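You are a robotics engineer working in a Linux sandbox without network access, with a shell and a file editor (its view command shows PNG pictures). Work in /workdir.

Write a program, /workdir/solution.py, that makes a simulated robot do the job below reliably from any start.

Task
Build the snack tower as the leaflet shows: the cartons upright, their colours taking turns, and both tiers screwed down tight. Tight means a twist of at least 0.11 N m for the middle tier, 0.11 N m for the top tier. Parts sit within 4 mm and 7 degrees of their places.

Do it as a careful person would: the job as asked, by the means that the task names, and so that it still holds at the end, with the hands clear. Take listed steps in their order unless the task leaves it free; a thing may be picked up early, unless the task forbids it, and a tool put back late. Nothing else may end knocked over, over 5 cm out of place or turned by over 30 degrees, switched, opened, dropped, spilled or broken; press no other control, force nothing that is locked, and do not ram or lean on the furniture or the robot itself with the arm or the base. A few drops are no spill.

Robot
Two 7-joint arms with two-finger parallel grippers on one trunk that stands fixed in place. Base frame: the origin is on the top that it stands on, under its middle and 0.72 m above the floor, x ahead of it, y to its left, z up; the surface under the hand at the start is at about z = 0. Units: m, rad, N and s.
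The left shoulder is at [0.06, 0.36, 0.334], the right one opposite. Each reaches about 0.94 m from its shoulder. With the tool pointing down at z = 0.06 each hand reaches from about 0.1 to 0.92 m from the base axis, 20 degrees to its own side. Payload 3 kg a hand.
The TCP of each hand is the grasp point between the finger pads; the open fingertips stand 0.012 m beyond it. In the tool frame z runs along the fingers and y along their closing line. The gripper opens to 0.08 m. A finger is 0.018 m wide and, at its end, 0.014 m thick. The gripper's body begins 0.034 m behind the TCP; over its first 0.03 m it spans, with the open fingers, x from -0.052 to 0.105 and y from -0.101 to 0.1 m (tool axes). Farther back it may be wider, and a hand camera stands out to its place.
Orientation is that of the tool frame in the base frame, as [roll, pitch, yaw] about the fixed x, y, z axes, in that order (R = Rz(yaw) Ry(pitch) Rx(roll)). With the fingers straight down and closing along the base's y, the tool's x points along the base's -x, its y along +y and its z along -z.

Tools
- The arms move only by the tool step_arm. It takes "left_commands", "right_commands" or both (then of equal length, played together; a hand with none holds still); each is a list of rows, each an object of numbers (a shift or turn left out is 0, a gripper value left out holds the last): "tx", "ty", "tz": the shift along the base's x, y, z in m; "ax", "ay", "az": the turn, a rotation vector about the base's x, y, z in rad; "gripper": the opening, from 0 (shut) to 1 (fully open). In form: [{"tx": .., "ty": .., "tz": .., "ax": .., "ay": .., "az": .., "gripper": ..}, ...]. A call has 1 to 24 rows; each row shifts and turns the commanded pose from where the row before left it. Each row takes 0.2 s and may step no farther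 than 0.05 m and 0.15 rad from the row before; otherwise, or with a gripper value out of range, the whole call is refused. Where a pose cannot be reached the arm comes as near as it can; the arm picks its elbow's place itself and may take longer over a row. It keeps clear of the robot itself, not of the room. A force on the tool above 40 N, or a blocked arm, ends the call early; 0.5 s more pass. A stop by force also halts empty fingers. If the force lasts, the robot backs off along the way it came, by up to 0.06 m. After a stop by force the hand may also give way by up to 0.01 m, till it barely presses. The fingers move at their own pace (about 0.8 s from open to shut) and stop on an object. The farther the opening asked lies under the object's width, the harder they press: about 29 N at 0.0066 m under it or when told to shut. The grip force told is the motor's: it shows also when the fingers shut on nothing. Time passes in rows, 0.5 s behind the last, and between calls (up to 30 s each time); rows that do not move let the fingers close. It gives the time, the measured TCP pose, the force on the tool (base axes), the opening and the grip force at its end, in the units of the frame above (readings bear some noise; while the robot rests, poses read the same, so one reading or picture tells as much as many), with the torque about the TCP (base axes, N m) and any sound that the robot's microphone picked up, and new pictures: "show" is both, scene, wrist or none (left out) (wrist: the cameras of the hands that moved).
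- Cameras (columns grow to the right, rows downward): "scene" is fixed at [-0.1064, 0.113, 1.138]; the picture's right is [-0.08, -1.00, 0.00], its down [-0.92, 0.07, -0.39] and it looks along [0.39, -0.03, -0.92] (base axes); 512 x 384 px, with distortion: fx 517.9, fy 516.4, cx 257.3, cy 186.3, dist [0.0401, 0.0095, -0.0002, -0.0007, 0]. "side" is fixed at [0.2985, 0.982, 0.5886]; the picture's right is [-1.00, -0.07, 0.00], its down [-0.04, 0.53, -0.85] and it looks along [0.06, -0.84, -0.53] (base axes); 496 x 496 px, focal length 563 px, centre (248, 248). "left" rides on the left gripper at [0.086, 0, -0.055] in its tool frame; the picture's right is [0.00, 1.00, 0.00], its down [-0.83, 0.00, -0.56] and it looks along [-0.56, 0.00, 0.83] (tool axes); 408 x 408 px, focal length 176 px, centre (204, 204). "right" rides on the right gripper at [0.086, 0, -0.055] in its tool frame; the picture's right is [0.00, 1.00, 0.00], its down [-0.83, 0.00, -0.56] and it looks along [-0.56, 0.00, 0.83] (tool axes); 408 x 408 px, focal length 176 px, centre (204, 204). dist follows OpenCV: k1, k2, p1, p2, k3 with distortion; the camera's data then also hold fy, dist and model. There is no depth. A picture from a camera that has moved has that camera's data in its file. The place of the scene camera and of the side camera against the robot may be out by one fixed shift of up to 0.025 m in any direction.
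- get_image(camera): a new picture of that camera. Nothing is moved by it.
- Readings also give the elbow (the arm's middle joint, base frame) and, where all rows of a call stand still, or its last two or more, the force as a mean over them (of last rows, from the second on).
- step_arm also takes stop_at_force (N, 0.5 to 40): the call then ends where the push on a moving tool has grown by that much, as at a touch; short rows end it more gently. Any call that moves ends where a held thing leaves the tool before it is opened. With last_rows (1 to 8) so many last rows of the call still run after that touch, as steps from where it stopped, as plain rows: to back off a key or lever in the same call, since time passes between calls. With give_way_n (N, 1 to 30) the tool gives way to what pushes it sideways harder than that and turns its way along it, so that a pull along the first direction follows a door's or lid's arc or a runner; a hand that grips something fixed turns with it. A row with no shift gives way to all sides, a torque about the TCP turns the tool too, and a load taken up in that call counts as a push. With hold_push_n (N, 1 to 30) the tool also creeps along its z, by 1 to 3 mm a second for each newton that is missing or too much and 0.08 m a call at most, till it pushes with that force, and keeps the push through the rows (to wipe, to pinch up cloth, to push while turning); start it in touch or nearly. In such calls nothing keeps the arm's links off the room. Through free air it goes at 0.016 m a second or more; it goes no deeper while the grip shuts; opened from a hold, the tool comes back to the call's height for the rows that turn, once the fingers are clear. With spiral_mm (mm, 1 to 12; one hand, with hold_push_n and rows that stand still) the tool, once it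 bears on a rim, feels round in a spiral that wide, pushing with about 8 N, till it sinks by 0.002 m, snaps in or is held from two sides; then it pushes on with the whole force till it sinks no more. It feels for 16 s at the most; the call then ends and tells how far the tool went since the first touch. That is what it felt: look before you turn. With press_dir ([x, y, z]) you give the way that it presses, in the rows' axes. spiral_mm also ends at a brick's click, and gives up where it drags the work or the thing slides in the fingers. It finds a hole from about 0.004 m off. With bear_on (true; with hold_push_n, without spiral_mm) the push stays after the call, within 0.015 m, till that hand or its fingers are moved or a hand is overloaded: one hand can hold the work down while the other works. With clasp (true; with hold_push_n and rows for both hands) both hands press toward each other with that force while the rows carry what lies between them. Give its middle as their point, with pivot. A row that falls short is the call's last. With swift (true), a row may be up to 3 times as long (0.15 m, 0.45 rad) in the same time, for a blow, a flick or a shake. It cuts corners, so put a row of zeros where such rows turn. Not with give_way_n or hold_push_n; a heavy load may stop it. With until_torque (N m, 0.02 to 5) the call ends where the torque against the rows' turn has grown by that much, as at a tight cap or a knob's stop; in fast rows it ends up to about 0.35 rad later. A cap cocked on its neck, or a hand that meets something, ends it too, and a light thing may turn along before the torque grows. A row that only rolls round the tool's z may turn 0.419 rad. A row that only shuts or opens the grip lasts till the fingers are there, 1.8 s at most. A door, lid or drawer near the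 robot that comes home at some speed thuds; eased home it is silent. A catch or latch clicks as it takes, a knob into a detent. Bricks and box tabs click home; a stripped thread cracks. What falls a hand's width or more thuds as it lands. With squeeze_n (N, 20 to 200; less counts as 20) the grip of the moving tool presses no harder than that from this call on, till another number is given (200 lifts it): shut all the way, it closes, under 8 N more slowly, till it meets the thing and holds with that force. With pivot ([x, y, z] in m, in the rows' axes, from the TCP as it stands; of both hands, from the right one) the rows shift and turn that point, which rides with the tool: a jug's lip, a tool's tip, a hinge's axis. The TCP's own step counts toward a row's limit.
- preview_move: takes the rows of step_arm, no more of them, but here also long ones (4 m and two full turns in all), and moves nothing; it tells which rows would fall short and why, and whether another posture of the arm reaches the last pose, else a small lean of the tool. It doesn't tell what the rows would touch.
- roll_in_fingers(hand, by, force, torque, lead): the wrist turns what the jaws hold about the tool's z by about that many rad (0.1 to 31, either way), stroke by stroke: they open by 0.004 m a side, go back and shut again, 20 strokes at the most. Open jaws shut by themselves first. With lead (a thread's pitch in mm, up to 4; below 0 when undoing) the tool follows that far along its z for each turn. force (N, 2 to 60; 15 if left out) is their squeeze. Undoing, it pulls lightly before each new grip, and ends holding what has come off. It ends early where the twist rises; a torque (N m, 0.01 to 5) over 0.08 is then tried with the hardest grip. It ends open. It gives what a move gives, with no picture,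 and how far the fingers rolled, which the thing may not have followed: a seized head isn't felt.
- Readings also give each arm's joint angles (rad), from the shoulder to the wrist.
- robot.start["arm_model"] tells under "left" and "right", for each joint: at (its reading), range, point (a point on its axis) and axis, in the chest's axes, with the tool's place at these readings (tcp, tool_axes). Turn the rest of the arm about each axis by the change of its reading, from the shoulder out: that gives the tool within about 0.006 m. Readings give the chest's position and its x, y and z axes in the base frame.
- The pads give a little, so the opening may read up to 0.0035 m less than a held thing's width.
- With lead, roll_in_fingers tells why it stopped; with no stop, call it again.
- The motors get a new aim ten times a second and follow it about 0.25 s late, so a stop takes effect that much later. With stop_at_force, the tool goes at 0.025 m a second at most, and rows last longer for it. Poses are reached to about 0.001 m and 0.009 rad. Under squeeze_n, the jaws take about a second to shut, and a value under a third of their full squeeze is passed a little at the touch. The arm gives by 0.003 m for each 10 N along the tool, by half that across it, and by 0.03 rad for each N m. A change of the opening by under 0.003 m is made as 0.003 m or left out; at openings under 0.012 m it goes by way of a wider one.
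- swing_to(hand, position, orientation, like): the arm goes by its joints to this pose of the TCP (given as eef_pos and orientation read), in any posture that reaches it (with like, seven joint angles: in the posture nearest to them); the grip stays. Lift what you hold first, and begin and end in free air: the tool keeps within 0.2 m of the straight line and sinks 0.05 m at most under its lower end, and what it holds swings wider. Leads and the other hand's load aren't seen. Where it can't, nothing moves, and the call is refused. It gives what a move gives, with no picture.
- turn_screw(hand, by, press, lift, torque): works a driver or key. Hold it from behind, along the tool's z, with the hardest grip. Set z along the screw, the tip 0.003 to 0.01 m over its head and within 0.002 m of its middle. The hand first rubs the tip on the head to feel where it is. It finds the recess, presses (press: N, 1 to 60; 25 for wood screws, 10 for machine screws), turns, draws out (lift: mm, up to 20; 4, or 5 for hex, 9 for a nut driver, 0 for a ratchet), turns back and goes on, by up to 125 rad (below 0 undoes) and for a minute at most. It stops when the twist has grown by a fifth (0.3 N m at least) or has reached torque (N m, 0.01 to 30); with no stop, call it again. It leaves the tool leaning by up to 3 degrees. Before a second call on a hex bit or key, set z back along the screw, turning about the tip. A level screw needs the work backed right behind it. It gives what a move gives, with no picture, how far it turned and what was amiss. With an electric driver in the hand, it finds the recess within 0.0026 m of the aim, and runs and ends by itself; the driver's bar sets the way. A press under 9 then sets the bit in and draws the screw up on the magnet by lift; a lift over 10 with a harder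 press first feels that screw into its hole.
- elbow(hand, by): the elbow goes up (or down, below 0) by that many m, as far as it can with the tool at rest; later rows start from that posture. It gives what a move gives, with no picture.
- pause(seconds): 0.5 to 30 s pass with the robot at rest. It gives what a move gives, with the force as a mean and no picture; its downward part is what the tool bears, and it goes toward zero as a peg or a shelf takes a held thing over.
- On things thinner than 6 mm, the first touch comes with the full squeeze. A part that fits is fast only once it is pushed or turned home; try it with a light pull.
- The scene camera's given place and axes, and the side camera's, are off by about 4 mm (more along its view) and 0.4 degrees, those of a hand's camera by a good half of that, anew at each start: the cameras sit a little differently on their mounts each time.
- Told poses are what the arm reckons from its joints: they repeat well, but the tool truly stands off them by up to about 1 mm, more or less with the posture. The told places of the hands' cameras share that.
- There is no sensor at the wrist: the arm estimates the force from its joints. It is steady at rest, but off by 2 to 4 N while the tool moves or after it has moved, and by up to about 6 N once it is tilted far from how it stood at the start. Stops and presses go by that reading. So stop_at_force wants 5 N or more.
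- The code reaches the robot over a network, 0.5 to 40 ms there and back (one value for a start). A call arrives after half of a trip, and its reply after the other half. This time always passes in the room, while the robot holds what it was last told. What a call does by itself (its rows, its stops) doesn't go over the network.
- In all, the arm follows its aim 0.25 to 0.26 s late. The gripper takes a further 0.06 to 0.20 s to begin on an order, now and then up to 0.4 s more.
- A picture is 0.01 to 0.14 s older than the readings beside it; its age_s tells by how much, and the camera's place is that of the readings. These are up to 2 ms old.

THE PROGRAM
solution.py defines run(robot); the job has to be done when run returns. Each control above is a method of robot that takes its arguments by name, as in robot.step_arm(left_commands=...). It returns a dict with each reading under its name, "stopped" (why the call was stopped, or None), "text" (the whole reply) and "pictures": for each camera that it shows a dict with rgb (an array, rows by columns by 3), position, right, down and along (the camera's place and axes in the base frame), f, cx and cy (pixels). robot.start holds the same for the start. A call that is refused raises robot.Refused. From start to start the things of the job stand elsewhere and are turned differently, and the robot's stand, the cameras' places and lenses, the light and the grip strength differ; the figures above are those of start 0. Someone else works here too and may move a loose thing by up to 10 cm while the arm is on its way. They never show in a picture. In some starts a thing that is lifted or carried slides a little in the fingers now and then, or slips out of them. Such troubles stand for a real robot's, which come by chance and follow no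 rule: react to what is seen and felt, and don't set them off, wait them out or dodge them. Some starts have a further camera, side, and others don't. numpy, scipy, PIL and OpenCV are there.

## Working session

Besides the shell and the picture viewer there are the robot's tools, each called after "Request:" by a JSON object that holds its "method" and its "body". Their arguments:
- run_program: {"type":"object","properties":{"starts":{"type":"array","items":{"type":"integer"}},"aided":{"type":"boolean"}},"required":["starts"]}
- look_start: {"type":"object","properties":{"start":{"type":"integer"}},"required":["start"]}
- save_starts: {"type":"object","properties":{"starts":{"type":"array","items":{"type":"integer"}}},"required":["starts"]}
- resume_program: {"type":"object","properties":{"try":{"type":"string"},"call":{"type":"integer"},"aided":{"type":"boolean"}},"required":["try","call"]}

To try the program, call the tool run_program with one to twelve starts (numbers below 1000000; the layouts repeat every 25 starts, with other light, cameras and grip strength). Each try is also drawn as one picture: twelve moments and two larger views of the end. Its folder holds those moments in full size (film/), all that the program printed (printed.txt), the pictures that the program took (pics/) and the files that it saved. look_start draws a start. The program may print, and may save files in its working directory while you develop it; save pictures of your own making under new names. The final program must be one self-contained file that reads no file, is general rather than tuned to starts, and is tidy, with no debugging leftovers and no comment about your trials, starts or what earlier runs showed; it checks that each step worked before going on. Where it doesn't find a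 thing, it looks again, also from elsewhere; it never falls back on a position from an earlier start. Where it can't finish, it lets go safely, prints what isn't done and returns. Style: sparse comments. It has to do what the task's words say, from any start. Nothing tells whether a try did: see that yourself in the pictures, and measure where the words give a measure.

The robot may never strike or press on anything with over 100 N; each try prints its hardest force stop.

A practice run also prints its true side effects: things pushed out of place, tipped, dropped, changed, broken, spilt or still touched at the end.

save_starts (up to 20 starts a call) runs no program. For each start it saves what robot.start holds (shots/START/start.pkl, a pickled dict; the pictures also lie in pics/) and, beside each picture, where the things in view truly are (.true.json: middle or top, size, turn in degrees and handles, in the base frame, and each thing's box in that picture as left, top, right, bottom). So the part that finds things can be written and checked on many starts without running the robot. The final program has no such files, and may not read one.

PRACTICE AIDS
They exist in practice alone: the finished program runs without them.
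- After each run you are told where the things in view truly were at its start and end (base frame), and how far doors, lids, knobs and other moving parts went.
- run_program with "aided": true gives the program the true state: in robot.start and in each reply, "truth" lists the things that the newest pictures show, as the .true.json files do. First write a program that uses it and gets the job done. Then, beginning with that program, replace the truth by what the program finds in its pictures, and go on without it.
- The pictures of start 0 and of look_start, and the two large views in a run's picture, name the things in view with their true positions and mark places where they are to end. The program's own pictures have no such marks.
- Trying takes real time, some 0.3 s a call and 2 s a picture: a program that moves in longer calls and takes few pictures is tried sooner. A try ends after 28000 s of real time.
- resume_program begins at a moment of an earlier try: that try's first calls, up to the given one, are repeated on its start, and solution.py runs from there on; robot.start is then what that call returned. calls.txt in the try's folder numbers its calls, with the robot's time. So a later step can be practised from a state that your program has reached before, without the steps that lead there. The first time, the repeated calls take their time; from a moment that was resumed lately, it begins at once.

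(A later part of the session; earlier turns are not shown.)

```bash
cd /workdir && cat src/s5_arm.py && cat hooks.py build.py ma.sh sm.sh
```

```text
# ---------------------------------------------------------------- arm kinematics

HANDS = ('left', 'right')
OTHER = {'left': 'right', 'right': 'left'}
SHOULDER = {'left': at(0.06, 0.36, 0.334), 'right': at(0.06, -0.36, 0.334)}
SENSE = {'left': np.array([-1, 1, -1, 1, -1, 1, -1]), 'right': np.ones(7)}
LOWEST = np.array([-2.862, -1.728, -2.862, 0.105, -2.862, -0.576, -3.648])
HIGHEST = np.array([2.862, 1.728, 2.862, 3.037, 2.862, 3.124, 2.077])
UPPER_ARM, FOREARM, WRIST, FLANGE = at(0.0825, 0, 0.316), at(-0.0825, 0, 0.384), at(-0.088), at(z=0.207)
LINK_BALLS = np.array([
    (0, 0, -0.01, -0.11, 0.06), (0, 0, -0.045, -0.055, 0.06), (0, 0, -0.075, 0, 0.06), (0, 0, -0.02, 0, 0.06),
    (1, 0, 0.03, 0, 0.06), (1, 0, 0.075, 0, 0.06), (1, 0, 0.045, 0.055, 0.06), (1, 0, 0.01, 0.115, 0.06),
    (1, 0, 0, 0.17, 0.06), (2, 0, 0, 0.22, 0.058), (2, 0.02, 0.01, 0.27, 0.058), (2, 0.0825, 0.058, 0.316, 0.058),
    (3, 0, 0, 0, 0.06), (3, 0, -0.058, 0, 0.06), (3, -0.0625, -0.01, 0.049, 0.06), (3, -0.0825, 0, 0.094, 0.06),
    (4, 0, 0, -0.22, 0.06), (4, 0, 0.04, -0.17, 0.055), (4, 0, 0.08, -0.12, 0.04), (4, 0, 0.09, -0.065, 0.04),
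    (4, 0, 0.075, 0, 0.058), (5, 0, 0.01, 0, 0.06), (5, -0.044, 0, 0, 0.058), (5, -0.088, 0, -0.035, 0.056),
    (5, -0.088, 0, 0.02, 0.052)])
FIRST_FOREARM_BALL = 16
POLE = join(drum(0.05, 0, 1.0), block((0, 0.09), (-0.025, 0.025), (0, 0.2)), block((-0.1, 0.07), (-0.15, 0.15), (0.75, 1)))
FOOT = {hand: moved(join(block((-0.154, 0.03), (-0.095, 0.095), (0, 0.03)), drum(0.071, 0, 0.39),
                         grown(drum(0.001, 0.06, 0.16), 0.096)), T @ at(z=-0.334))
        for hand, T in SHOULDER.items()}
PARKED, READY = np.array([0, -0.65, 0, 1.85, 0, 1.6, 0]), np.array([0, -0.4, 0, 2.35, 0, 1.2, 0])


def link_frames(hand, q):
    """The frames of the seven links and of the tool, for rows of joint angles."""
    T, frames = SHOULDER[hand], []
    for k, angle in enumerate((q * SENSE[hand]).T):
        T = T @ {3: UPPER_ARM, 4: FOREARM, 6: WRIST}.get(k, np.eye(4)) @ turn(2 - k % 2, angle)
        frames.append(T)
    return np.stack(frames + [T @ FLANGE], -3)


def tool_at(hand, q):
    return link_frames(hand, q)[..., 7, :, :]


def arm_solids(hand, q, carried=join()):
    frames = link_frames(hand, q)
    balls = np.zeros((len(q), len(LINK_BALLS)), SOLID)
    balls['T'] = frames[:, LINK_BALLS[:, 0].astype(int)] @ at(*LINK_BALLS[:, 1:4].T)
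    balls['grow'] = LINK_BALLS[:, 4]
    return join(balls, moved(carried, frames[:, 7]))


def joint_margin(q):
    return np.minimum(q - LOWEST, HIGHEST - q).min(-1)


def awkwardness(q):
    crowded = np.maximum(0.45 - np.minimum(q - LOWEST, HIGHEST - q), 0)
    return (5 * dot(crowded, crowded) + 0.5 * q[..., 2] ** 2 + 0.1 * q[..., 0] ** 2 + 0.12 * q[..., 4] ** 2
            + 3 * np.maximum(1.1 - q[..., 3], 0) ** 2)


def postures(hand, T):
    """Joint angles that put the tool at a pose, the least awkward first."""
    q7 = np.arange(LOWEST[6] + 0.12, HIGHEST[6] - 0.12, 0.06) * SENSE[hand][6]
    wrist = inv(SHOULDER[hand]) @ T @ inv(FLANGE) @ rz(-q7) @ inv(WRIST)
    upper, fore = pos(UPPER_ARM), pos(FOREARM)
    with np.errstate(invalid='ignore'):
        bend = np.arccos((norm(pos(wrist)) ** 2 - upper @ upper - fore @ fore) / (2 * norm(upper) * norm(fore)))
        q4 = bend + np.arccos(unit(upper) @ unit(fore))
        u, v = -(upper @ axes(ry(q4))) - fore, pos(inv(wrist))
        q6 = np.arctan2(-v[:, 0], v[:, 2]) + np.arccos(u[:, 2] / np.hypot(v[:, 0], v[:, 2])) * [[1], [-1]]
        q5 = np.arctan2(0, u[:, 0]) - np.arctan2(v[:, 1], np.cos(q6) * v[:, 0] + np.sin(q6) * v[:, 2])
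        R = wrist @ ry(-q6) @ rz(-q5) @ ry(-q4)
        side = np.array([1, -1])[:, None, None]
        q = np.stack(np.broadcast_arrays(np.arctan2(side * R[..., 1, 2], side * R[..., 0, 2]), side * lean(R),
                                         np.arctan2(side * R[..., 2, 1], -side * R[..., 2, 0]), q4,
                                         (q5 + np.pi) % (2 * np.pi) - np.pi, (q6 + 2) % (2 * np.pi) - 2, q7), -1)
        q = q.reshape(-1, 7) * SENSE[hand]
        q = q[(joint_margin(q) > 0.12) & (q[:, 3] > 0.65) & (np.abs(q[:, 2]) < np.where(q[:, 3] < 2.7, 1.6, 1.1))]
    return q[np.argsort(awkwardness(q))]


def jacobian(hand, q, aim):
    frames = link_frames(hand, q)
    spin = frames[np.arange(7), :3, 2 - np.arange(7) % 2] * SENSE[hand][:, None]
    return np.hstack([cross(spin, pos(frames[7]) - pos(frames[:7])), spin]), offset(aim, frames[7])


def follow(hand, q, goal, step=0.02):
    """The postures along a straight move of the tool by the least joint motion, or None."""
    T = tool_at(hand, q)
    way = offset(goal, T)
    count = int(max(norm(way[:3]) / step, norm(way[3:]) / 0.2)) + 1
    path = [q]
    for k in range(count):
        aim = nudged(T, way * (k + 1) / count)
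        for _ in range(2 if k < count - 1 else 3):
            J, error = jacobian(hand, q, aim)
            q = q + J @ np.linalg.solve(J.T @ J + 1e-6 * np.eye(6), error)
        cramped = joint_margin(q) < min(0.09, joint_margin(path[0]) - 0.01) or q[3] < 0.6
        if cramped or norm(error) > 0.01 or np.abs(q - path[-1]).max() > 0.35:
            return None
        path.append(q)


def eased(hand, start, goal):
    """A posture near another that brings the tool close to a pose, leaning it where the joints ask for that."""
    q, weight = start, 1 / np.array([0.01, 0.01, 0.005, 0.1, 0.1, 0.1]) ** 2
    for _ in range(8):
        J, error = jacobian(hand, q, goal)
        back = np.clip(q, LOWEST + 0.2, HIGHEST - 0.2) - q
        step = np.linalg.solve(J * weight @ J.T + np.diag(4 + 600 * (back != 0)), J * weight @ error + 4 * (start - q) + 600 * back)
        q = np.clip(q + step / max(1, np.abs(step).max() / 0.3), LOWEST + 0.1, HIGHEST - 0.1)
        if np.abs(step).max() < 0.02:
            break
    return q


# ---- development hooks
import os as _os, time as _time, pickle as _pickle, traceback as _tb
np.set_printoptions(precision=4, suppress=True, linewidth=200)
_f = open('out.txt', 'w'); _J = []; _N = [0, 0]; _T0 = _time.time()
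def _log(*a):
    _f.write(' '.join(map(str, a)) + '\n'); _f.flush()
def _mm(v): return '(' + ' '.join(f'{x*1000:.1f}' for x in v[:3]) + ('|' + ' '.join(f'{x/DEG:.1f}' for x in v[3:]) if len(v) > 3 else '') + ')'
def _centre(t): return apply(t.T, np.array([{'base': (0, 0, .062), 'middle': (0, 0, .039), 'top': (0, 0, .0175), 'hoop': (0, -.0066, .011), 'lollipop': (0, 0, -.0275)}.get(t.kind, (0, 0, 0))], float))[0]
def _err(t):
    c = [g for g in (_J[0].arms.reading.get('truth') or []) if t.kind in g['name'] and 'centre' in g]
    if not c: return ''
    g = min(c, key=lambda g: norm(_centre(t) - g['centre'])); return f"err{_mm(_centre(t) - g['centre'])} tilt {lean(t.T)/DEG:.1f}/{g.get('tilt')}"
def _wrap(cls, name, before=None, after=None):
    old = getattr(cls, name)
    def new(self, *a, **k):
        t0 = _time.process_time(); m = before(self, *a, **k) if before else None
        r = old(self, *a, **k)
        if after: after(self, r, m, _time.process_time() - t0, *a, **k)
        return r
    setattr(cls, name, new)
def _call(self, r, m, dt, name, **k):
    _N[0] += 1; R = self.reading
    if name == 'get_image': return
    h = k.get('hand') or ('left' if 'left_commands' in k else 'right')
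    if name == 'swing_to': x = f"dq {np.abs(self.q(h) - k['like']).max():.2f} e{_mm(pos(self.told(h)) - k['position'])} q{self.q(h).round(1)}"
    elif name == 'step_arm':
        rows = k[h + '_commands']; w = np.array([sum(r_.get(n, 0) for r_ in rows) for n in ('tx', 'ty', 'tz', 'ax', 'ay', 'az')])
        x = f"n{len(rows)} " + (f"g{rows[0]['gripper']*80:.1f}" if 'gripper' in rows[0] else f"by{_mm(w)}") + f" e{_mm(offset(self.told(h), nudged(m[h], w)))} F{R[h + '_ft_force']} Tz {R[h + '_torque'][2]}"
    else: x = str(k)
    _log(f"   {_N[0]} {R['time_s']} {name[:4]} {h[0]} {x} z{R[h+'_eef_pos'][2]*1000:.1f} w{self.width(h)*1000:.1f}", ('STOP ' + r[10:70]) if r else '')
_c0 = Arms.call
def _c1(self, name, **k):
    try: return _c0(self, name, **k)
    except Refusal as e: _log('   REFUSED', np.round(k.get('like', 0), 2), str(e)[22:200]); raise
Arms.call = _c1
_wrap(Arms, 'call', lambda s, *a, **k: {h: s.told(h) for h in HANDS}, _call)
def _pic(self, r, m, dt, hand):
    _N[1] += 1; r[1].n = _N[1]; r[1].truth = self.reading.get('truth')
    _pickle.dump(dict(pic=r[0], hand=hand, state={k: v for k, v in self.reading.items() if k != 'pictures'}, blockers=r[1].blockers, skew=self.skew[hand]), open(f'v{_N[1]}.pkl', 'wb'))
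_wrap(Arms, 'picture', None, _pic)
def _snap(tag):
    j = _J[0]
    _pickle.dump(dict(things=[dict({k: v for k, v in vars(t).items() if k not in ('views', 'shape')}, views=[v.n for v in t.views], held=t is j.held) for t in j.scene.things], skew=j.arms.skew, hold=j.hold, grasp=j.grasp, hand=j.hand, mishaps=j.scene.mishaps, q={h: j.arms.q(h) for h in HANDS}), open(f'{tag}.pkl', 'wb'))
def _look(self, r, m, dt, target=None, hand=None):
    o = [f'  look v{r.n} {dt:.1f}s']
    if self.held: o.append(f"hold q{self.held.quality:.2f} {_mm(offset(self.hold @ self.grasp['T'], np.eye(4)))} {_err(self.held)};")
    if target: o.append(f"{target.kind} q{target.quality:.2f} d{_mm(offset(target.T, m))} {_err(target)};")
    o += [f'DOUBT {t.kind}{pos(t.T).round(2)}' for t in self.scene.things if t.doubted]
    _log(*o); _snap(f's{r.n}')
_wrap(Job, 'look', lambda s, target=None, hand=None: target and target.T, _look)
def _mv(m): return 'None' if not m else f"{m.purpose} {m.thing.kind}{pos(m.thing.T).round(3)} lean {lean(m.thing.T)/DEG:.0f} -> {pos(m.end.T).round(3)} lean {lean(m.end.T)/DEG:.0f} {m.end.hand} cost {m.cost:.1f} w{m.end.grasp['width']*1000:.0f} tilt " + (f"{180-lean(m.start.tool)/DEG:.0f}/" if not isinstance(m.start, InHand) else '') + f"{180-lean(m.end.tool)/DEG:.0f}"
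_wrap(Scene, 'next_move', None, lambda s, r, m, dt: _log('MOVE', _mv(r), f'[{dt:.1f}s] real {_time.time()-_T0:.0f}'))
_wrap(Job, 'plan_put', None, lambda s, r, m, dt, *a, **k: _log(' PUT', _mv(r), f'[{dt:.1f}s]'))
_wrap(Scene, 'find_missing', lambda s, *a, **k: list(s.things), lambda s, r, m, dt, *a, **k: (_log(f' FOUND [{dt:.1f}s]', *[f'{t.kind}{pos(t.T).round(2)} q{t.quality:.2f}' + ' seated' * t.seated for t in s.things if t not in m], 'missing', s.missing()), _snap(f'f{_N[1]}')))
_wrap(Scene, 'try_seat', lambda s, t: t.T, lambda s, r, m, dt, t: t.seated and _log(' SEATED', t.kind, _mm(offset(m, t.T))))
_fhl = fit_held_lollipop
def fit_held_lollipop(T, v, b):
    F = _fhl(T, v, b); R = F.T; s = _J[0]; s.held.T = R; t = s.arms.reading.get('truth'); s.arms.reading['truth'] = v[-1].truth
    _log(f"  stick {[x.n for x in v + b]} d{_mm(offset(R, T))} q{F.quality:.2f} tip{_mm(pos((R - T) @ at(z=-STICK)))} shifts {[_mm(pos(x.T - x.tool @ MOUNT @ s.arms.skew[OTHER[s.hand]])) for x in v]} {_err(s.held)}"); [_snap(f's{x.n}') for x in v]; s.arms.reading['truth'] = t
    return F
_adv = Job.advance
def _advance(self):
    if _os.path.exists('/workdir/STOP') or _time.time() - _T0 > _LIMIT: raise RuntimeError('dev time limit')
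    try: return _adv(self)
    except Setback as e: _log('SETBACK', e); raise
_bld = Job.build
def _build(self):
    try: _bld(self)
    except Exception: _log('CRASH', _tb.format_exc()); raise
Job.build = _build
Job.advance = _advance
_wrap(Job, '__init__', lambda s, r: _J.append(s))
_run = run
def run(robot):
    try: _run(robot)
    except Exception: _log('CRASH', _tb.format_exc()); print('CRASH', _tb.format_exc()[-300:])
    _snap('end'); _log('END', [t.kind for t in _J[0].scene.tower()], f'real {_time.time()-_T0:.0f} cpu {_time.process_time():.0f}')
def _restore(robot, run, tag):
    j = Job(robot); d = _pickle.load(open(f'/workdir/runs/{run}/{tag}.pkl', 'rb'))
    for t in d['things']:
        th = Thing(t['kind'], t['T']); th.__dict__.update({k: v for k, v in t.items() if k != 'held'}); th.tight |= th.kind not in TIERS; th.views = []; j.scene.things.append(th)
        if t['held']: j.held = th
    j.arms.skew, j.hold, j.settled_hold, j.grasp, j.hand = d['skew'], d['hold'], d['hold'], d['grasp'], d['hand']
    for h in HANDS: j.arms.picture(h)
    return j
def _tr(j, name): return [(t['centre'], t.get('tilt'), t.get('yaw'), t.get('foot_top_z')) for t in j.arms.reading['truth'] if name in t['name']]
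import glob,sys
s=''.join(open(f).read() for f in sorted(glob.glob('/workdir/src/s[0-9]*.py')))
if len(sys.argv)>1: s+=open('/workdir/hooks.py').read()+f'_LIMIT = {sys.argv[1]}\n'
if len(sys.argv)>2: s+=f"_und = Scene.undone\nScene.undone = lambda s, k: 0 if {dict(quick='k in CARTONS or k == chr(104)+chr(111)*2+chr(112)',nolol='k[:3] == chr(108)+chr(111)+chr(108)')[sys.argv[2]]} else _und(s, k)\n"
open('/workdir/solution.py','w').write(s); compile(s,'solution.py','exec'); print(len(s.splitlines()),'lines')
#!/bin/bash
# ma.sh seed layouts...
export OMP_NUM_THREADS=1; cd /workdir; s=$1; shift
echo "$@" | tr ' ' '\n' | xargs -P2 -I{} sh -c "timeout 560 python mock.py {} $s | tail -1 | sed \"s/'HIT \(base\|middle\|top\|parts board\)',\? \?//g; s/'//g\""
for l in "$@"; do echo -n "$l: "; grep -h 'SETBACK\|CRASH' runs/m$l/out.txt | cut -c8-40 | sort | uniq -c | tr -s ' \n' ' '; echo; done
#!/bin/bash
cd /workdir; for d in runs/$1_start*; do echo -n "${d#runs/}: aside $(grep -c 'PUT aside' $d/out.txt) push $(grep -c 'MOVE push' $d/out.txt) $(grep END $d/out.txt | grep -o 'real.*') |"; grep -h 'SETBACK\|CRASH' $d/out.txt | cut -c8-40 | sort | uniq -c | tr -s ' \n' ' '; echo; done
```

```bash
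cd /workdir && tail -n 70 runs/m53/out.txt | cut -c1-220
```

```text
  look v287 0.2s
 FOUND [1.3s] missing {'lollipop': 1}
   1037 751 swin l dq 0.00 e(0.0 -0.0 0.0) q[ 0.4  0.2  0.4  2.   0.1  1.1 -0.9] z258.7 w80.0 
   1038 752 swin l dq 0.00 e(0.0 -0.0 -0.0) q[1.1 0.5 0.2 1.8 0.1 0.8 1.2] z141.4 w80.0 
  look v288 0.1s
 FOUND [1.5s] missing {'lollipop': 1}
   1040 753 swin l dq 0.00 e(0.0 0.0 0.0) q[ 0.1 -0.4  0.   2.4  0.   1.2  1.8] z383.9 w80.0 
   1041 754 swin l dq 0.00 e(0.0 0.0 0.0) q[ 0.1  0.2 -0.3  2.4  0.4  0.5  1.8] z141.4 w80.0 
  look v289 0.1s
 FOUND [1.6s] missing {'lollipop': 1}
   1043 755 swin l dq 0.00 e(0.0 0.0 -0.0) q[-0.   0.1 -0.2  2.5  0.4  0.6 -0.2] z162.5 w80.0 
   1044 756 swin l dq 0.00 e(0.0 0.0 -0.0) q[ 0.1 -0.1  0.3  2.7  0.5  0.6 -1.7] z179.4 w80.0 
  look v290 0.2s
 FOUND [1.8s] missing {'lollipop': 1}
   1046 757 swin l dq 0.00 e(0.0 -0.0 0.0) q[ 0.5 -0.4  0.   2.4  0.   1.2 -0.1] z383.9 w80.0 
   1047 758 swin l dq 0.00 e(0.0 -0.0 -0.0) q[0.9 0.8 0.3 1.6 0.6 0.7 1.5] z136.2 w80.0 
  look v291 0.1s
 FOUND [1.8s] missing {'lollipop': 1}
   1049 759 swin l dq 0.00 e(0.0 0.0 -0.0) q[ 0.9  0.4  0.2  2.   0.1  0.5 -0.6] z179.4 w80.0 
  look v292 0.1s
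   1051 760 swin l dq 0.00 e(0.0 -0.0 0.0) q[ 0.4 -0.2  0.1  2.3  0.1  1.  -1.6] z336.0 w80.0 
   1052 761 swin l dq 0.00 e(0.0 0.0 0.0) q[-0.2 -0.4 -0.1  2.9  0.1  0.9 -2.7] z179.4 w80.0 
  look v293 0.1s
   1054 762 swin l dq 0.00 e(-0.0 0.0 0.0) q[ 0.  -0.1  0.4  2.2 -0.1  1.4 -3.2] z315.0 w80.0 
   1055 763 swin l dq 0.00 e(-0.0 0.0 0.0) q[ 0.2  0.6  0.8  1.7 -0.6  1.2 -3.5] z179.4 w80.0 
  look v294 0.2s
 FOUND [0.2s] missing {'lollipop': 1}
   1057 764 swin l dq 0.00 e(0.0 0.0 0.0) q[-0.   0.   0.4  2.1 -0.2  1.1 -3.1] z303.2 w80.0 
   1058 765 swin l dq 0.00 e(0.0 0.0 0.0) q[-0.3 -0.1  0.1  2.7 -0.2  0.4 -2.4] z191.4 w80.0 
  look v295 0.1s
 FOUND [0.2s] missing {'lollipop': 1}
   1060 766 swin l dq 0.00 e(0.0 0.0 0.0) q[ 0.8 -0.4  0.1  2.9  0.1  1.   0. ] z191.7 w80.0 
   1061 767 swin l dq 0.00 e(0.0 0.0 0.0) q[ 0.9 -0.2  0.2  2.7  0.1  0.8  0.2] z191.4 w80.0 
  look v296 0.2s
 FOUND [0.6s] missing {'lollipop': 1}
   1063 768 swin l dq 0.00 e(0.0 0.0 0.0) q[ 0.8  1.1  0.7  0.9 -0.6  1.1 -3.4] z161.4 w80.0 
  look v297 0.1s
 FOUND [0.7s] missing {'lollipop': 1}
   1065 769 swin l dq 0.00 e(0.0 0.0 0.0) q[ 0.6  0.6  0.2  1.7  0.1  0.7 -0.9] z179.4 w80.0 
  look v298 0.1s
 FOUND [0.8s] missing {'lollipop': 1}
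   1067 770 swin l dq 0.00 e(0.0 -0.0 0.0) q[ 0.7 -0.4 -0.2  2.6 -0.2  1.  -2.1] z286.5 w80.0 
   1068 771 swin l dq 0.00 e(0.0 -0.0 0.0) q[ 0.9 -0.5 -0.6  2.9 -0.4  1.  -3.2] z179.4 w80.0 
  look v299 0.1s
 FOUND [0.8s] missing {'lollipop': 1}
   1070 772 swin l dq 0.00 e(0.0 0.0 0.0) q[-0.4 -0.2  0.2  2.7 -0.4  0.6  1.8] z179.4 w80.0 
  look v300 0.1s
 FOUND [0.9s] missing {'lollipop': 1}
   1072 773 swin l dq 0.00 e(0.0 0.0 0.0) q[-0.2  0.   0.5  2.3  0.1  1.1 -2.9] z229.4 w80.0 
  look v301 0.2s
 FOUND [0.9s] missing {'lollipop': 1}
   1074 774 swin l dq 0.00 e(0.0 -0.0 0.0) q[ 0.4  0.2  0.4  2.   0.1  1.1 -0.9] z258.7 w80.0 
   1075 775 swin l dq 0.00 e(0.0 -0.0 -0.0) q[1.1 0.5 0.2 1.8 0.1 0.8 1.2] z141.4 w80.0 
  look v302 0.1s
 FOUND [1.5s] missing {'lollipop': 1}
   1077 776 swin l dq 0.00 e(0.0 0.0 0.0) q[ 0.1 -0.4  0.   2.4  0.   1.2  1.8] z383.9 w80.0 
   1078 777 swin l dq 0.00 e(0.0 0.0 0.0) q[ 0.1  0.2 -0.3  2.4  0.4  0.5  1.8] z141.4 w80.0 
  look v303 0.1s
 FOUND [1.5s] missing {'lollipop': 1}
   1080 778 swin l dq 0.00 e(0.0 0.0 -0.0) q[-0.   0.1 -0.2  2.5  0.4  0.6 -0.2] z162.5 w80.0 
   1081 779 swin l dq 0.00 e(0.0 0.0 -0.0) q[ 0.1 -0.1  0.3  2.7  0.5  0.6 -1.7] z179.4 w80.0 
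  look v304 0.2s DOUBT top[0.39 0.06 0.18] DOUBT pink[0.42 0.02 0.14]
 FOUND [2.8s] missing {'lollipop': 1}
   1083 780 swin l dq 0.00 e(0.0 -0.0 0.0) q[ 0.5 -0.4  0.   2.4  0.   1.2 -0.1] z383.9 w80.0 
   1084 781 swin l dq 0.00 e(0.0 -0.0 -0.0) q[0.9 0.8 0.3 1.6 0.6 0.7 1.5] z136.2 w80.0 
  look v305 0.1s
 FOUND [1.9s] missing {'lollipop': 1}
   1086 782 swin l dq 0.00 e(0.0 0.0 0.0) q[0.5 0.1 0.1 1.7 0.3 1.2 0.9] z474.2 w80.0 
   1087 783 swin l dq 0.00 e(0.0 0.0 0.0) q[ 0.  -0.6  0.   1.8  0.   1.6  0.3] z686.0 w80.0 
END ['base', 'middle', 'top', 'teal', 'teal', 'teal', 'red', 'red', 'red', 'pink', 'pink', 'yellow', 'yellow', 'hoop', 'lollipop', 'lollipop'] real 204 cpu 197
```

```bash
cd /workdir && grep -n 'MOVE\|PUT\|SETBACK\|HIT\|SEATED' runs/m53/out.txt | tail -n 60 | cut -c1-200; cat mock.py | head -150
```

```text
1087:MOCK HIT top
1088:MOCK HIT teal
1089:MOCK HIT teal
1090:MOCK HIT red
1091:MOCK HIT red
1092:MOCK HIT pink
1093:MOCK HIT pink
1094:MOCK HIT yellow
1095:MOCK HIT yellow
1096:MOCK HIT lollipop
1097:MOCK HIT base
1098:MOCK HIT middle
1099:MOCK HIT top
1100:MOCK HIT teal
1101:MOCK HIT pink
1102:MOCK HIT pink
1103:MOCK HIT yellow
1104:MOCK HIT yellow
1105:MOCK HIT lollipop
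1106:MOCK HIT middle
1107:MOCK HIT top
1108:MOCK HIT pink
1109:MOCK HIT pink
1110:MOCK HIT yellow
1111:MOCK HIT yellow
1112:MOCK HIT lollipop
1113:MOCK HIT middle
1114:MOCK HIT top
1115:MOCK HIT pink
1116:MOCK HIT yellow
1117:MOCK HIT yellow
1118:MOCK HIT lollipop
1119:MOCK HIT middle
1120:MOCK HIT top
1121:MOCK HIT pink
1122:MOCK HIT yellow
1123:MOCK HIT yellow
1124:MOCK HIT lollipop
1125:MOCK HIT top
1126:MOCK HIT yellow
1127:MOCK HIT lollipop
1128:MOCK HIT top
1129:MOCK HIT lollipop
1130:MOCK HIT top
1131:MOCK HIT lollipop
1132:MOCK HIT top
1133:MOCK HIT lollipop
1134:MOCK HIT lollipop
1135:MOCK HIT lollipop
1153:MOVE aside lollipop[ 0.259 -0.381  0.011] lean 85 -> [ 0.423 -0.214  0.022] lean 82 left cost 8.8 w21 tilt 0/2 [5.8s] real 125
1154:SETBACK no free way
1155:MOVE aside lollipop[ 0.259 -0.381  0.011] lean 85 -> [ 0.47  -0.326  0.019] lean 82 right cost 9.2 w21 tilt 0/2 [6.2s] real 131
1164:MOCK HIT holder
1165:MOCK HIT holder
1166:MOCK HIT holder
1170: PUT aside lollipop[ 0.267 -0.384  0.124] lean 75 -> [ 0.47  -0.326  0.019] lean 82 right cost 3.2 w21 tilt 7 [0.7s]
1189:MOVE seat lollipop[ 0.47  -0.326  0.019] lean 82 -> [0.398 0.071 0.266] lean 0 right cost 1.8 w21 tilt 10/72 [0.3s] real 134
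1200: PUT seat lollipop[ 0.47  -0.326  0.135] lean 82 -> [0.398 0.071 0.266] lean 0 right cost 1.5 w21 tilt 72 [0.0s]
1231:MOCK HIT top
1236: SEATED lollipop (0.4 -0.9 0.1|0.0 0.0 0.0)
"""mock.py layout [trouble seed]: kinematic stand-in for the simulator; log in runs/m<layout>/out.txt"""
import glob, sys, os, pickle, time
S=int(sys.argv[1]); SEED=int(sys.argv[2]) if len(sys.argv)>2 else 0
d=f'/workdir/runs/m{S}'; os.system(f'rm -rf {d}; mkdir -p {d}'); os.chdir(d)
exec(''.join(open(f).read() for f in sorted(glob.glob('/workdir/src/s[0-9]*.py')))+open('/workdir/hooks.py').read()+'_LIMIT=500\n')
RGB=dict(red=(160,45,45),teal=(30,120,115),pink=(205,105,160),yellow=(205,170,40),purple=(105,55,150),orange=(200,75,35),brown=(55,42,35),beige=(165,158,145),white=(215,215,215),wood=(165,125,85),paper=(205,203,195),plain=(110,70,40),gold=(170,135,45),table=(62,64,67))
class Mock:
    class Refused(Exception): pass
    def __init__(s):
        s.w=Scene(); s.w.things=[Thing(k,T) for k,T in pickle.load(open(f'/workdir/worlds/{S}.pkl','rb'))]
        st=pickle.load(open(f'/workdir/shots/{S%25}/start.pkl','rb')); s.q={h:np.array(st[h+'_joint angles']) for h in HANDS}; s.wd={h:.08 for h in HANDS}
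        s.held=None; s.t=0; s.rng=np.random.default_rng(SEED); s.notes=[]; s.start=s.reply(); s.moves=1
        for t in s.w.things: t.turned=0
    def note(s,m):
        _log('MOCK',m)
        if m not in s.notes: s.notes.append(m)
    def reply(s,stopped=None):
        s.t+=1; r=dict(time_s=s.t,stopped=stopped,text='',truth=[dict(name=t.kind,centre=_centre(t),tilt=round(lean(t.T)/DEG)) for t in s.w.things])
        for h in HANDS:
            T=tool_at(h,s.q[h]); r.update({h+'_eef_pos':pos(T).tolist(),h+'_orientation':Rotation.from_matrix(axes(T)).as_euler('xyz').tolist(),h+'_ft_force':[0,0,0],h+'_torque':[0,0,s.tq if hasattr(s,'tq') else 0],h+'_width':s.wd[h],h+'_joint angles':s.q[h].tolist(),h+'_gripper_force':0})
        return r
    def get_image(s,camera):
        T=tool_at(camera,s.q[camera]); C=T@MOUNT; eye=pos(C); v,u=np.mgrid[:408,:408]; D=np.stack([(u-203.5)/176,(v-203.5)/176,0*u+1.],-1)@axes(C).T
        Z=np.where(D[...,2]<0,-(eye[2]+.0005)/np.minimum(D[...,2],-1e-6),9.); im=np.zeros((408,408,3))+RGB['table']; im[Z>1.2]=(170,172,168)
        for kind,sol in [(t.kind,t.solids) for t in s.w.things]+[('hand',moved(hand_solids(s.wd[camera])[:7],T))]:
            for k in range(len(sol)):
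                o=sol[k]; c=apply(inv(C)@o['T'],np.stack(mesh(*[[-1,1]]*3),1)*(o['half']+o['grow']))
                if c[:,2].max()<.005: continue
                px=c[:,:2]/np.maximum(c[:,2:],.002)*176+204; a=np.clip(px.min(0)-1,0,408).astype(int); b=np.clip(px.max(0)+2,0,408).astype(int); sl=slice(a[1],b[1]),slice(a[0],b[0]); d=D[sl].reshape(-1,3)
                if not len(d): continue
                en,lv=[x[:,0] for x in ray_spans(eye,d,sol[k:k+1])]; hit=(en<lv)&(en>0)&(en<Z[sl].ravel()+.003*(o['half'][2]<.0002 and o['round']))
                p=apply(inv(o['T']),eye+d[hit]*en[hit,None]); n=np.eye(3)[(np.abs(p)-o['half']).argmax(1)]*np.sign(p) if o['half'].any() else unit(p)
                if o['round']: n=np.where((np.abs(p[:,2])>o['half'][2]-1e-6)[:,None],UP*np.sign(p[:,2:]),unit(p*(1,1,0)))
                col=np.zeros((len(p),3))+RGB['gold' if kind=='base' and k<2 else o['paint'] or {'lollipop':'orange','hand':'white'}.get(kind,'beige')]
                if kind in CARTONS: col[(np.abs(n[:,1])>.5)&(np.hypot(p[:,0],p[:,2]+.185*CARTONS[kind][2])<.3*CARTONS[kind][0])]=(215,205,185)
                m=hit.reshape(Z[sl].shape); Z[sl][m]=en[hit]; im[sl][m]=col*(.75+.25*n@axes(o['T']).T@(.3,.2,.93))[:,None]
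        im=cv2.GaussianBlur(im,None,.8)+s.rng.normal(0,1.5,im.shape)
        return dict(pictures={camera:dict(rgb=im.clip(0,255).astype(np.uint8),position=eye,right=C[:3,0],down=C[:3,1],along=C[:3,2],f=176,cx=204,cy=204)})
    def goto(s,h,q,pushing=False):
        was=tool_at(h,s.q[h]); s.q[h]=q; T=tool_at(h,q)
        if s.held and s.hh==h: s.held.T=T@s.hold
        A=join(arm_solids(h,q[None],hand_solids(s.wd[h]))[0][8:],*([s.held.solids] if s.held and not s.held.seated and not pushing else []))
        for t in s.w.things:
            if s.held and t is not s.held and t.kind==s.held.kind=='lollipop' and not t.seated and pushing and clearance(s.held.solids[None],t.solids)[0]<.002: t.T=at(*pos(T-was)*(1,1,0))@t.T
            if t is not s.held and (c:=clearance(A[None],t.solids,.001)[0])<0:
                if pushing and s.wd[h]==0 and t in s.w.loose():
                    if t.kind=='lollipop' and pushing!=10:
                        if pushing==20: e=at(*pos(t.T@at(z=-STICK))); t.T=e@rz(cross(t.T[:3,2],pos(T-was))[2]/2/STICK)@inv(e)@t.T; t.T[2,3]=s.w.ground(pos(t.T))+HEAD
                    else: t.T=at(*pos(T-was)*(1,1,0))@t.T
                elif c<-.0025: s.note(f'HIT {t.kind}')
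    def drop(s):
        t,s.held=s.held,None; step=STEP_OF[t.kind]
        if t.seated: return
        for seat in (s.w.carrier(t.kind).T@step.seats):
            e=inv(seat)@t.T
            if norm(pos(e)[:2])<.004 and -.004<e[2,3]<step.release+.004: t.seated=True; t.T=raised(seat@rz(heading(e)),.0045*(t.kind in TIERS)); return
        if t.kind=='lollipop': t.T=at(*pos(t.T))@rz(np.arctan2(t.T[1,2],t.T[0,2]))@ry(82*DEG)
        low=t.solids[:1]; gap=low['T'][0,2,3]-extent(low,UP[None,None])[0,0]-s.w.ground(pos(t.T)[None])[0]
        if gap>.02:
            s.note('FELL '+t.kind)
            for r in np.arange(0,.2,.002):
                p=pos(t.T)*(1,1,0)+rz(s.rng.uniform(0,7))[:3,0]*r; T=at(*p)@at(z=s.w.ground(p[None])[0])@rz(s.rng.uniform(0,7))
                T=T@at(z=CARTONS[t.kind][1]/2)@rx(np.pi/2) if t.kind in CARTONS else T@at(z=HEAD)@ry(82*DEG) if t.kind=='lollipop' else T
                if clearance(moved(t.shape.solids,raised(T,.003))[None],s.w.solids(t))[0]>.001: break
            t.T=T
        else: t.T=raised(t.T,-gap)
    def trouble(s,h):
        if not SEED: return
        if s.held and not s.held.seated and s.rng.random()<.04:
            s.hold=at(s.rng.normal(0,.002),0,s.rng.uniform(0,.004))@ry(s.rng.normal(0,.12)*(1,.4)[s.held.kind not in CARTONS])@s.hold; s.held.T=tool_at(h,s.q[h])@s.hold; s.note('slid '+s.held.kind)
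        if s.held and not s.held.seated and s.rng.random()<.025: s.note('slip '+s.held.kind); s.drop(); s.wd[h]=0; return 'the held thing left the tool'
        if s.moves and s.rng.random()<.015:
            t=min(s.w.loose()+s.w.of('base'),key=lambda t:norm(pos(t.T-tool_at(h,s.q[h])))+9*(t is s.held)); grp=s.w.tower() if t.kind=='base' else [t]
            for _ in range(50):
                M=at(*pos(t.T)+rz(s.rng.uniform(0,7))[:3,0]*s.rng.uniform(.03,.1))@rz(s.rng.normal(0,.2))@at(*-pos(t.T))
                if s.w.ground(pos(M@t.T)[None])==s.w.ground(pos(t.T)[None]) and clearance(moved(solids_of(grp),raised(M,.004))[None],join(s.w.solids(*grp),moved(hand_solids(.08),tool_at(h,s.q[h]))))[0]>.003:
                    for g in grp: g.T=M@g.T
                    s.moves-=1; s.note('moved '+t.kind); break
    def swing_to(s,hand,position,orientation,like):
        for q in np.linspace(s.q[hand],like,8)[1:]: s.goto(hand,q)
        return s.reply(s.trouble(hand))
    def pause(s,seconds): return s.reply()
    def step_arm(s,left_commands=(),right_commands=(),until_torque=None,swift=False,stop_at_force=None,**k):
        s.tq=0
        for h,rows in (('left',left_commands),('right',right_commands)):
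            if len(rows)>24: raise s.Refused('too many rows')
            for r in rows:
                w=np.array([r.get(n,0) for n in ('tx','ty','tz','ax','ay','az')],float); T=tool_at(h,s.q[h])
                if norm(w[:3])>.05*(1+2*swift) or norm(w[3:])>(.45 if swift else .419 if not w[:5].any() else .15): raise s.Refused('row too long')
                if s.held and s.held.kind in TIERS and until_torque:
                    s.held.seated=True
                    if s.held.turned>18.8 and w[5]<0: s.tq=.5; return s.reply('stopped in row 1: the torque')
                    s.held.turned-=w[5]; w[2]=w[5]*.0015/6.283
                q=s.q[h]
                for aim in [nudged(T,w*f) for f in (.25,.5,.75,1,1,1)]: J,e=jacobian(h,q,aim); q=q+J@np.linalg.solve(J.T@J+1e-6*np.eye(6),e)
                if joint_margin(q)<0: s.note('LIMIT'); return s.reply()
                s.goto(h,q,stop_at_force)
                if 'gripper' in r:
                    if r['gripper']>0.07:
                        if s.held and s.hh==h: s.drop()
                        s.wd[h]=r['gripper']*.08
                    elif not s.held:
                        jaw=moved(block((-.007,.007),(-s.wd[h]/2,s.wd[h]/2),(-.002,.012)),T); s.wd[h]=0
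                        for t in s.w.of(*STEP_OF):
                            if clearance(jaw[None],t.solids)[0]<0:
                                t.seated&=t.kind in TIERS; s.held,s.hh,s.hold=t,h,inv(T)@t.T; s.wd[h]={'hoop':.005,'middle':.0298,'top':.039,'lollipop':.0197 if norm(pos(s.hold))<.02 else .003}.get(t.kind) or float(CARTONS[t.kind][np.abs(s.hold[1,:3]).argmax()])
                                if t.kind=='lollipop':
                                    d=float(np.clip(-pos(s.hold)@s.hold[:3,2],-1,0))*(s.wd[h]<.01); H=s.hold@at(z=d); z=H[:3,2]; s.hold=nudged(H,np.r_[0,0,0,unit(cross(z,z*(1,0,1)))*abs(np.arcsin(z[1]))])@at(z=-d)
                                if t.kind in CARTONS:
                                    n=max([a*t.T[:3,i] for i in range(3) for a in(1,-1)],key=lambda n:n@T[:3,1]); s.hold=inv(T)@at(*pos(T))@rz(np.arcsin(cross(n,T[:3,1])[2]))@at(*-pos(T))@t.T; s.wd[h]=float(CARTONS[t.kind][np.abs(s.hold[1,:3]).argmax()])-.001
                                if t.kind!='hoop': s.hold[1,3]=0
                                t.T=T@s.hold
        return s.reply()
camera_skew=lambda *a: np.eye(4)
R=Mock(); run(R); L=open('out.txt').read()
print(S,SEED,'left:',[t.kind for t in R.w.loose()],'turned',[round(t.turned) for t in R.w.of(*TIERS)],'calls',R.t,'setbacks',L.count('SETBACK'),'aside',L.count('PUT aside'),'push',L.count('MOVE push'),R.notes,f'{time.time()-_T0:.0f}s')
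```

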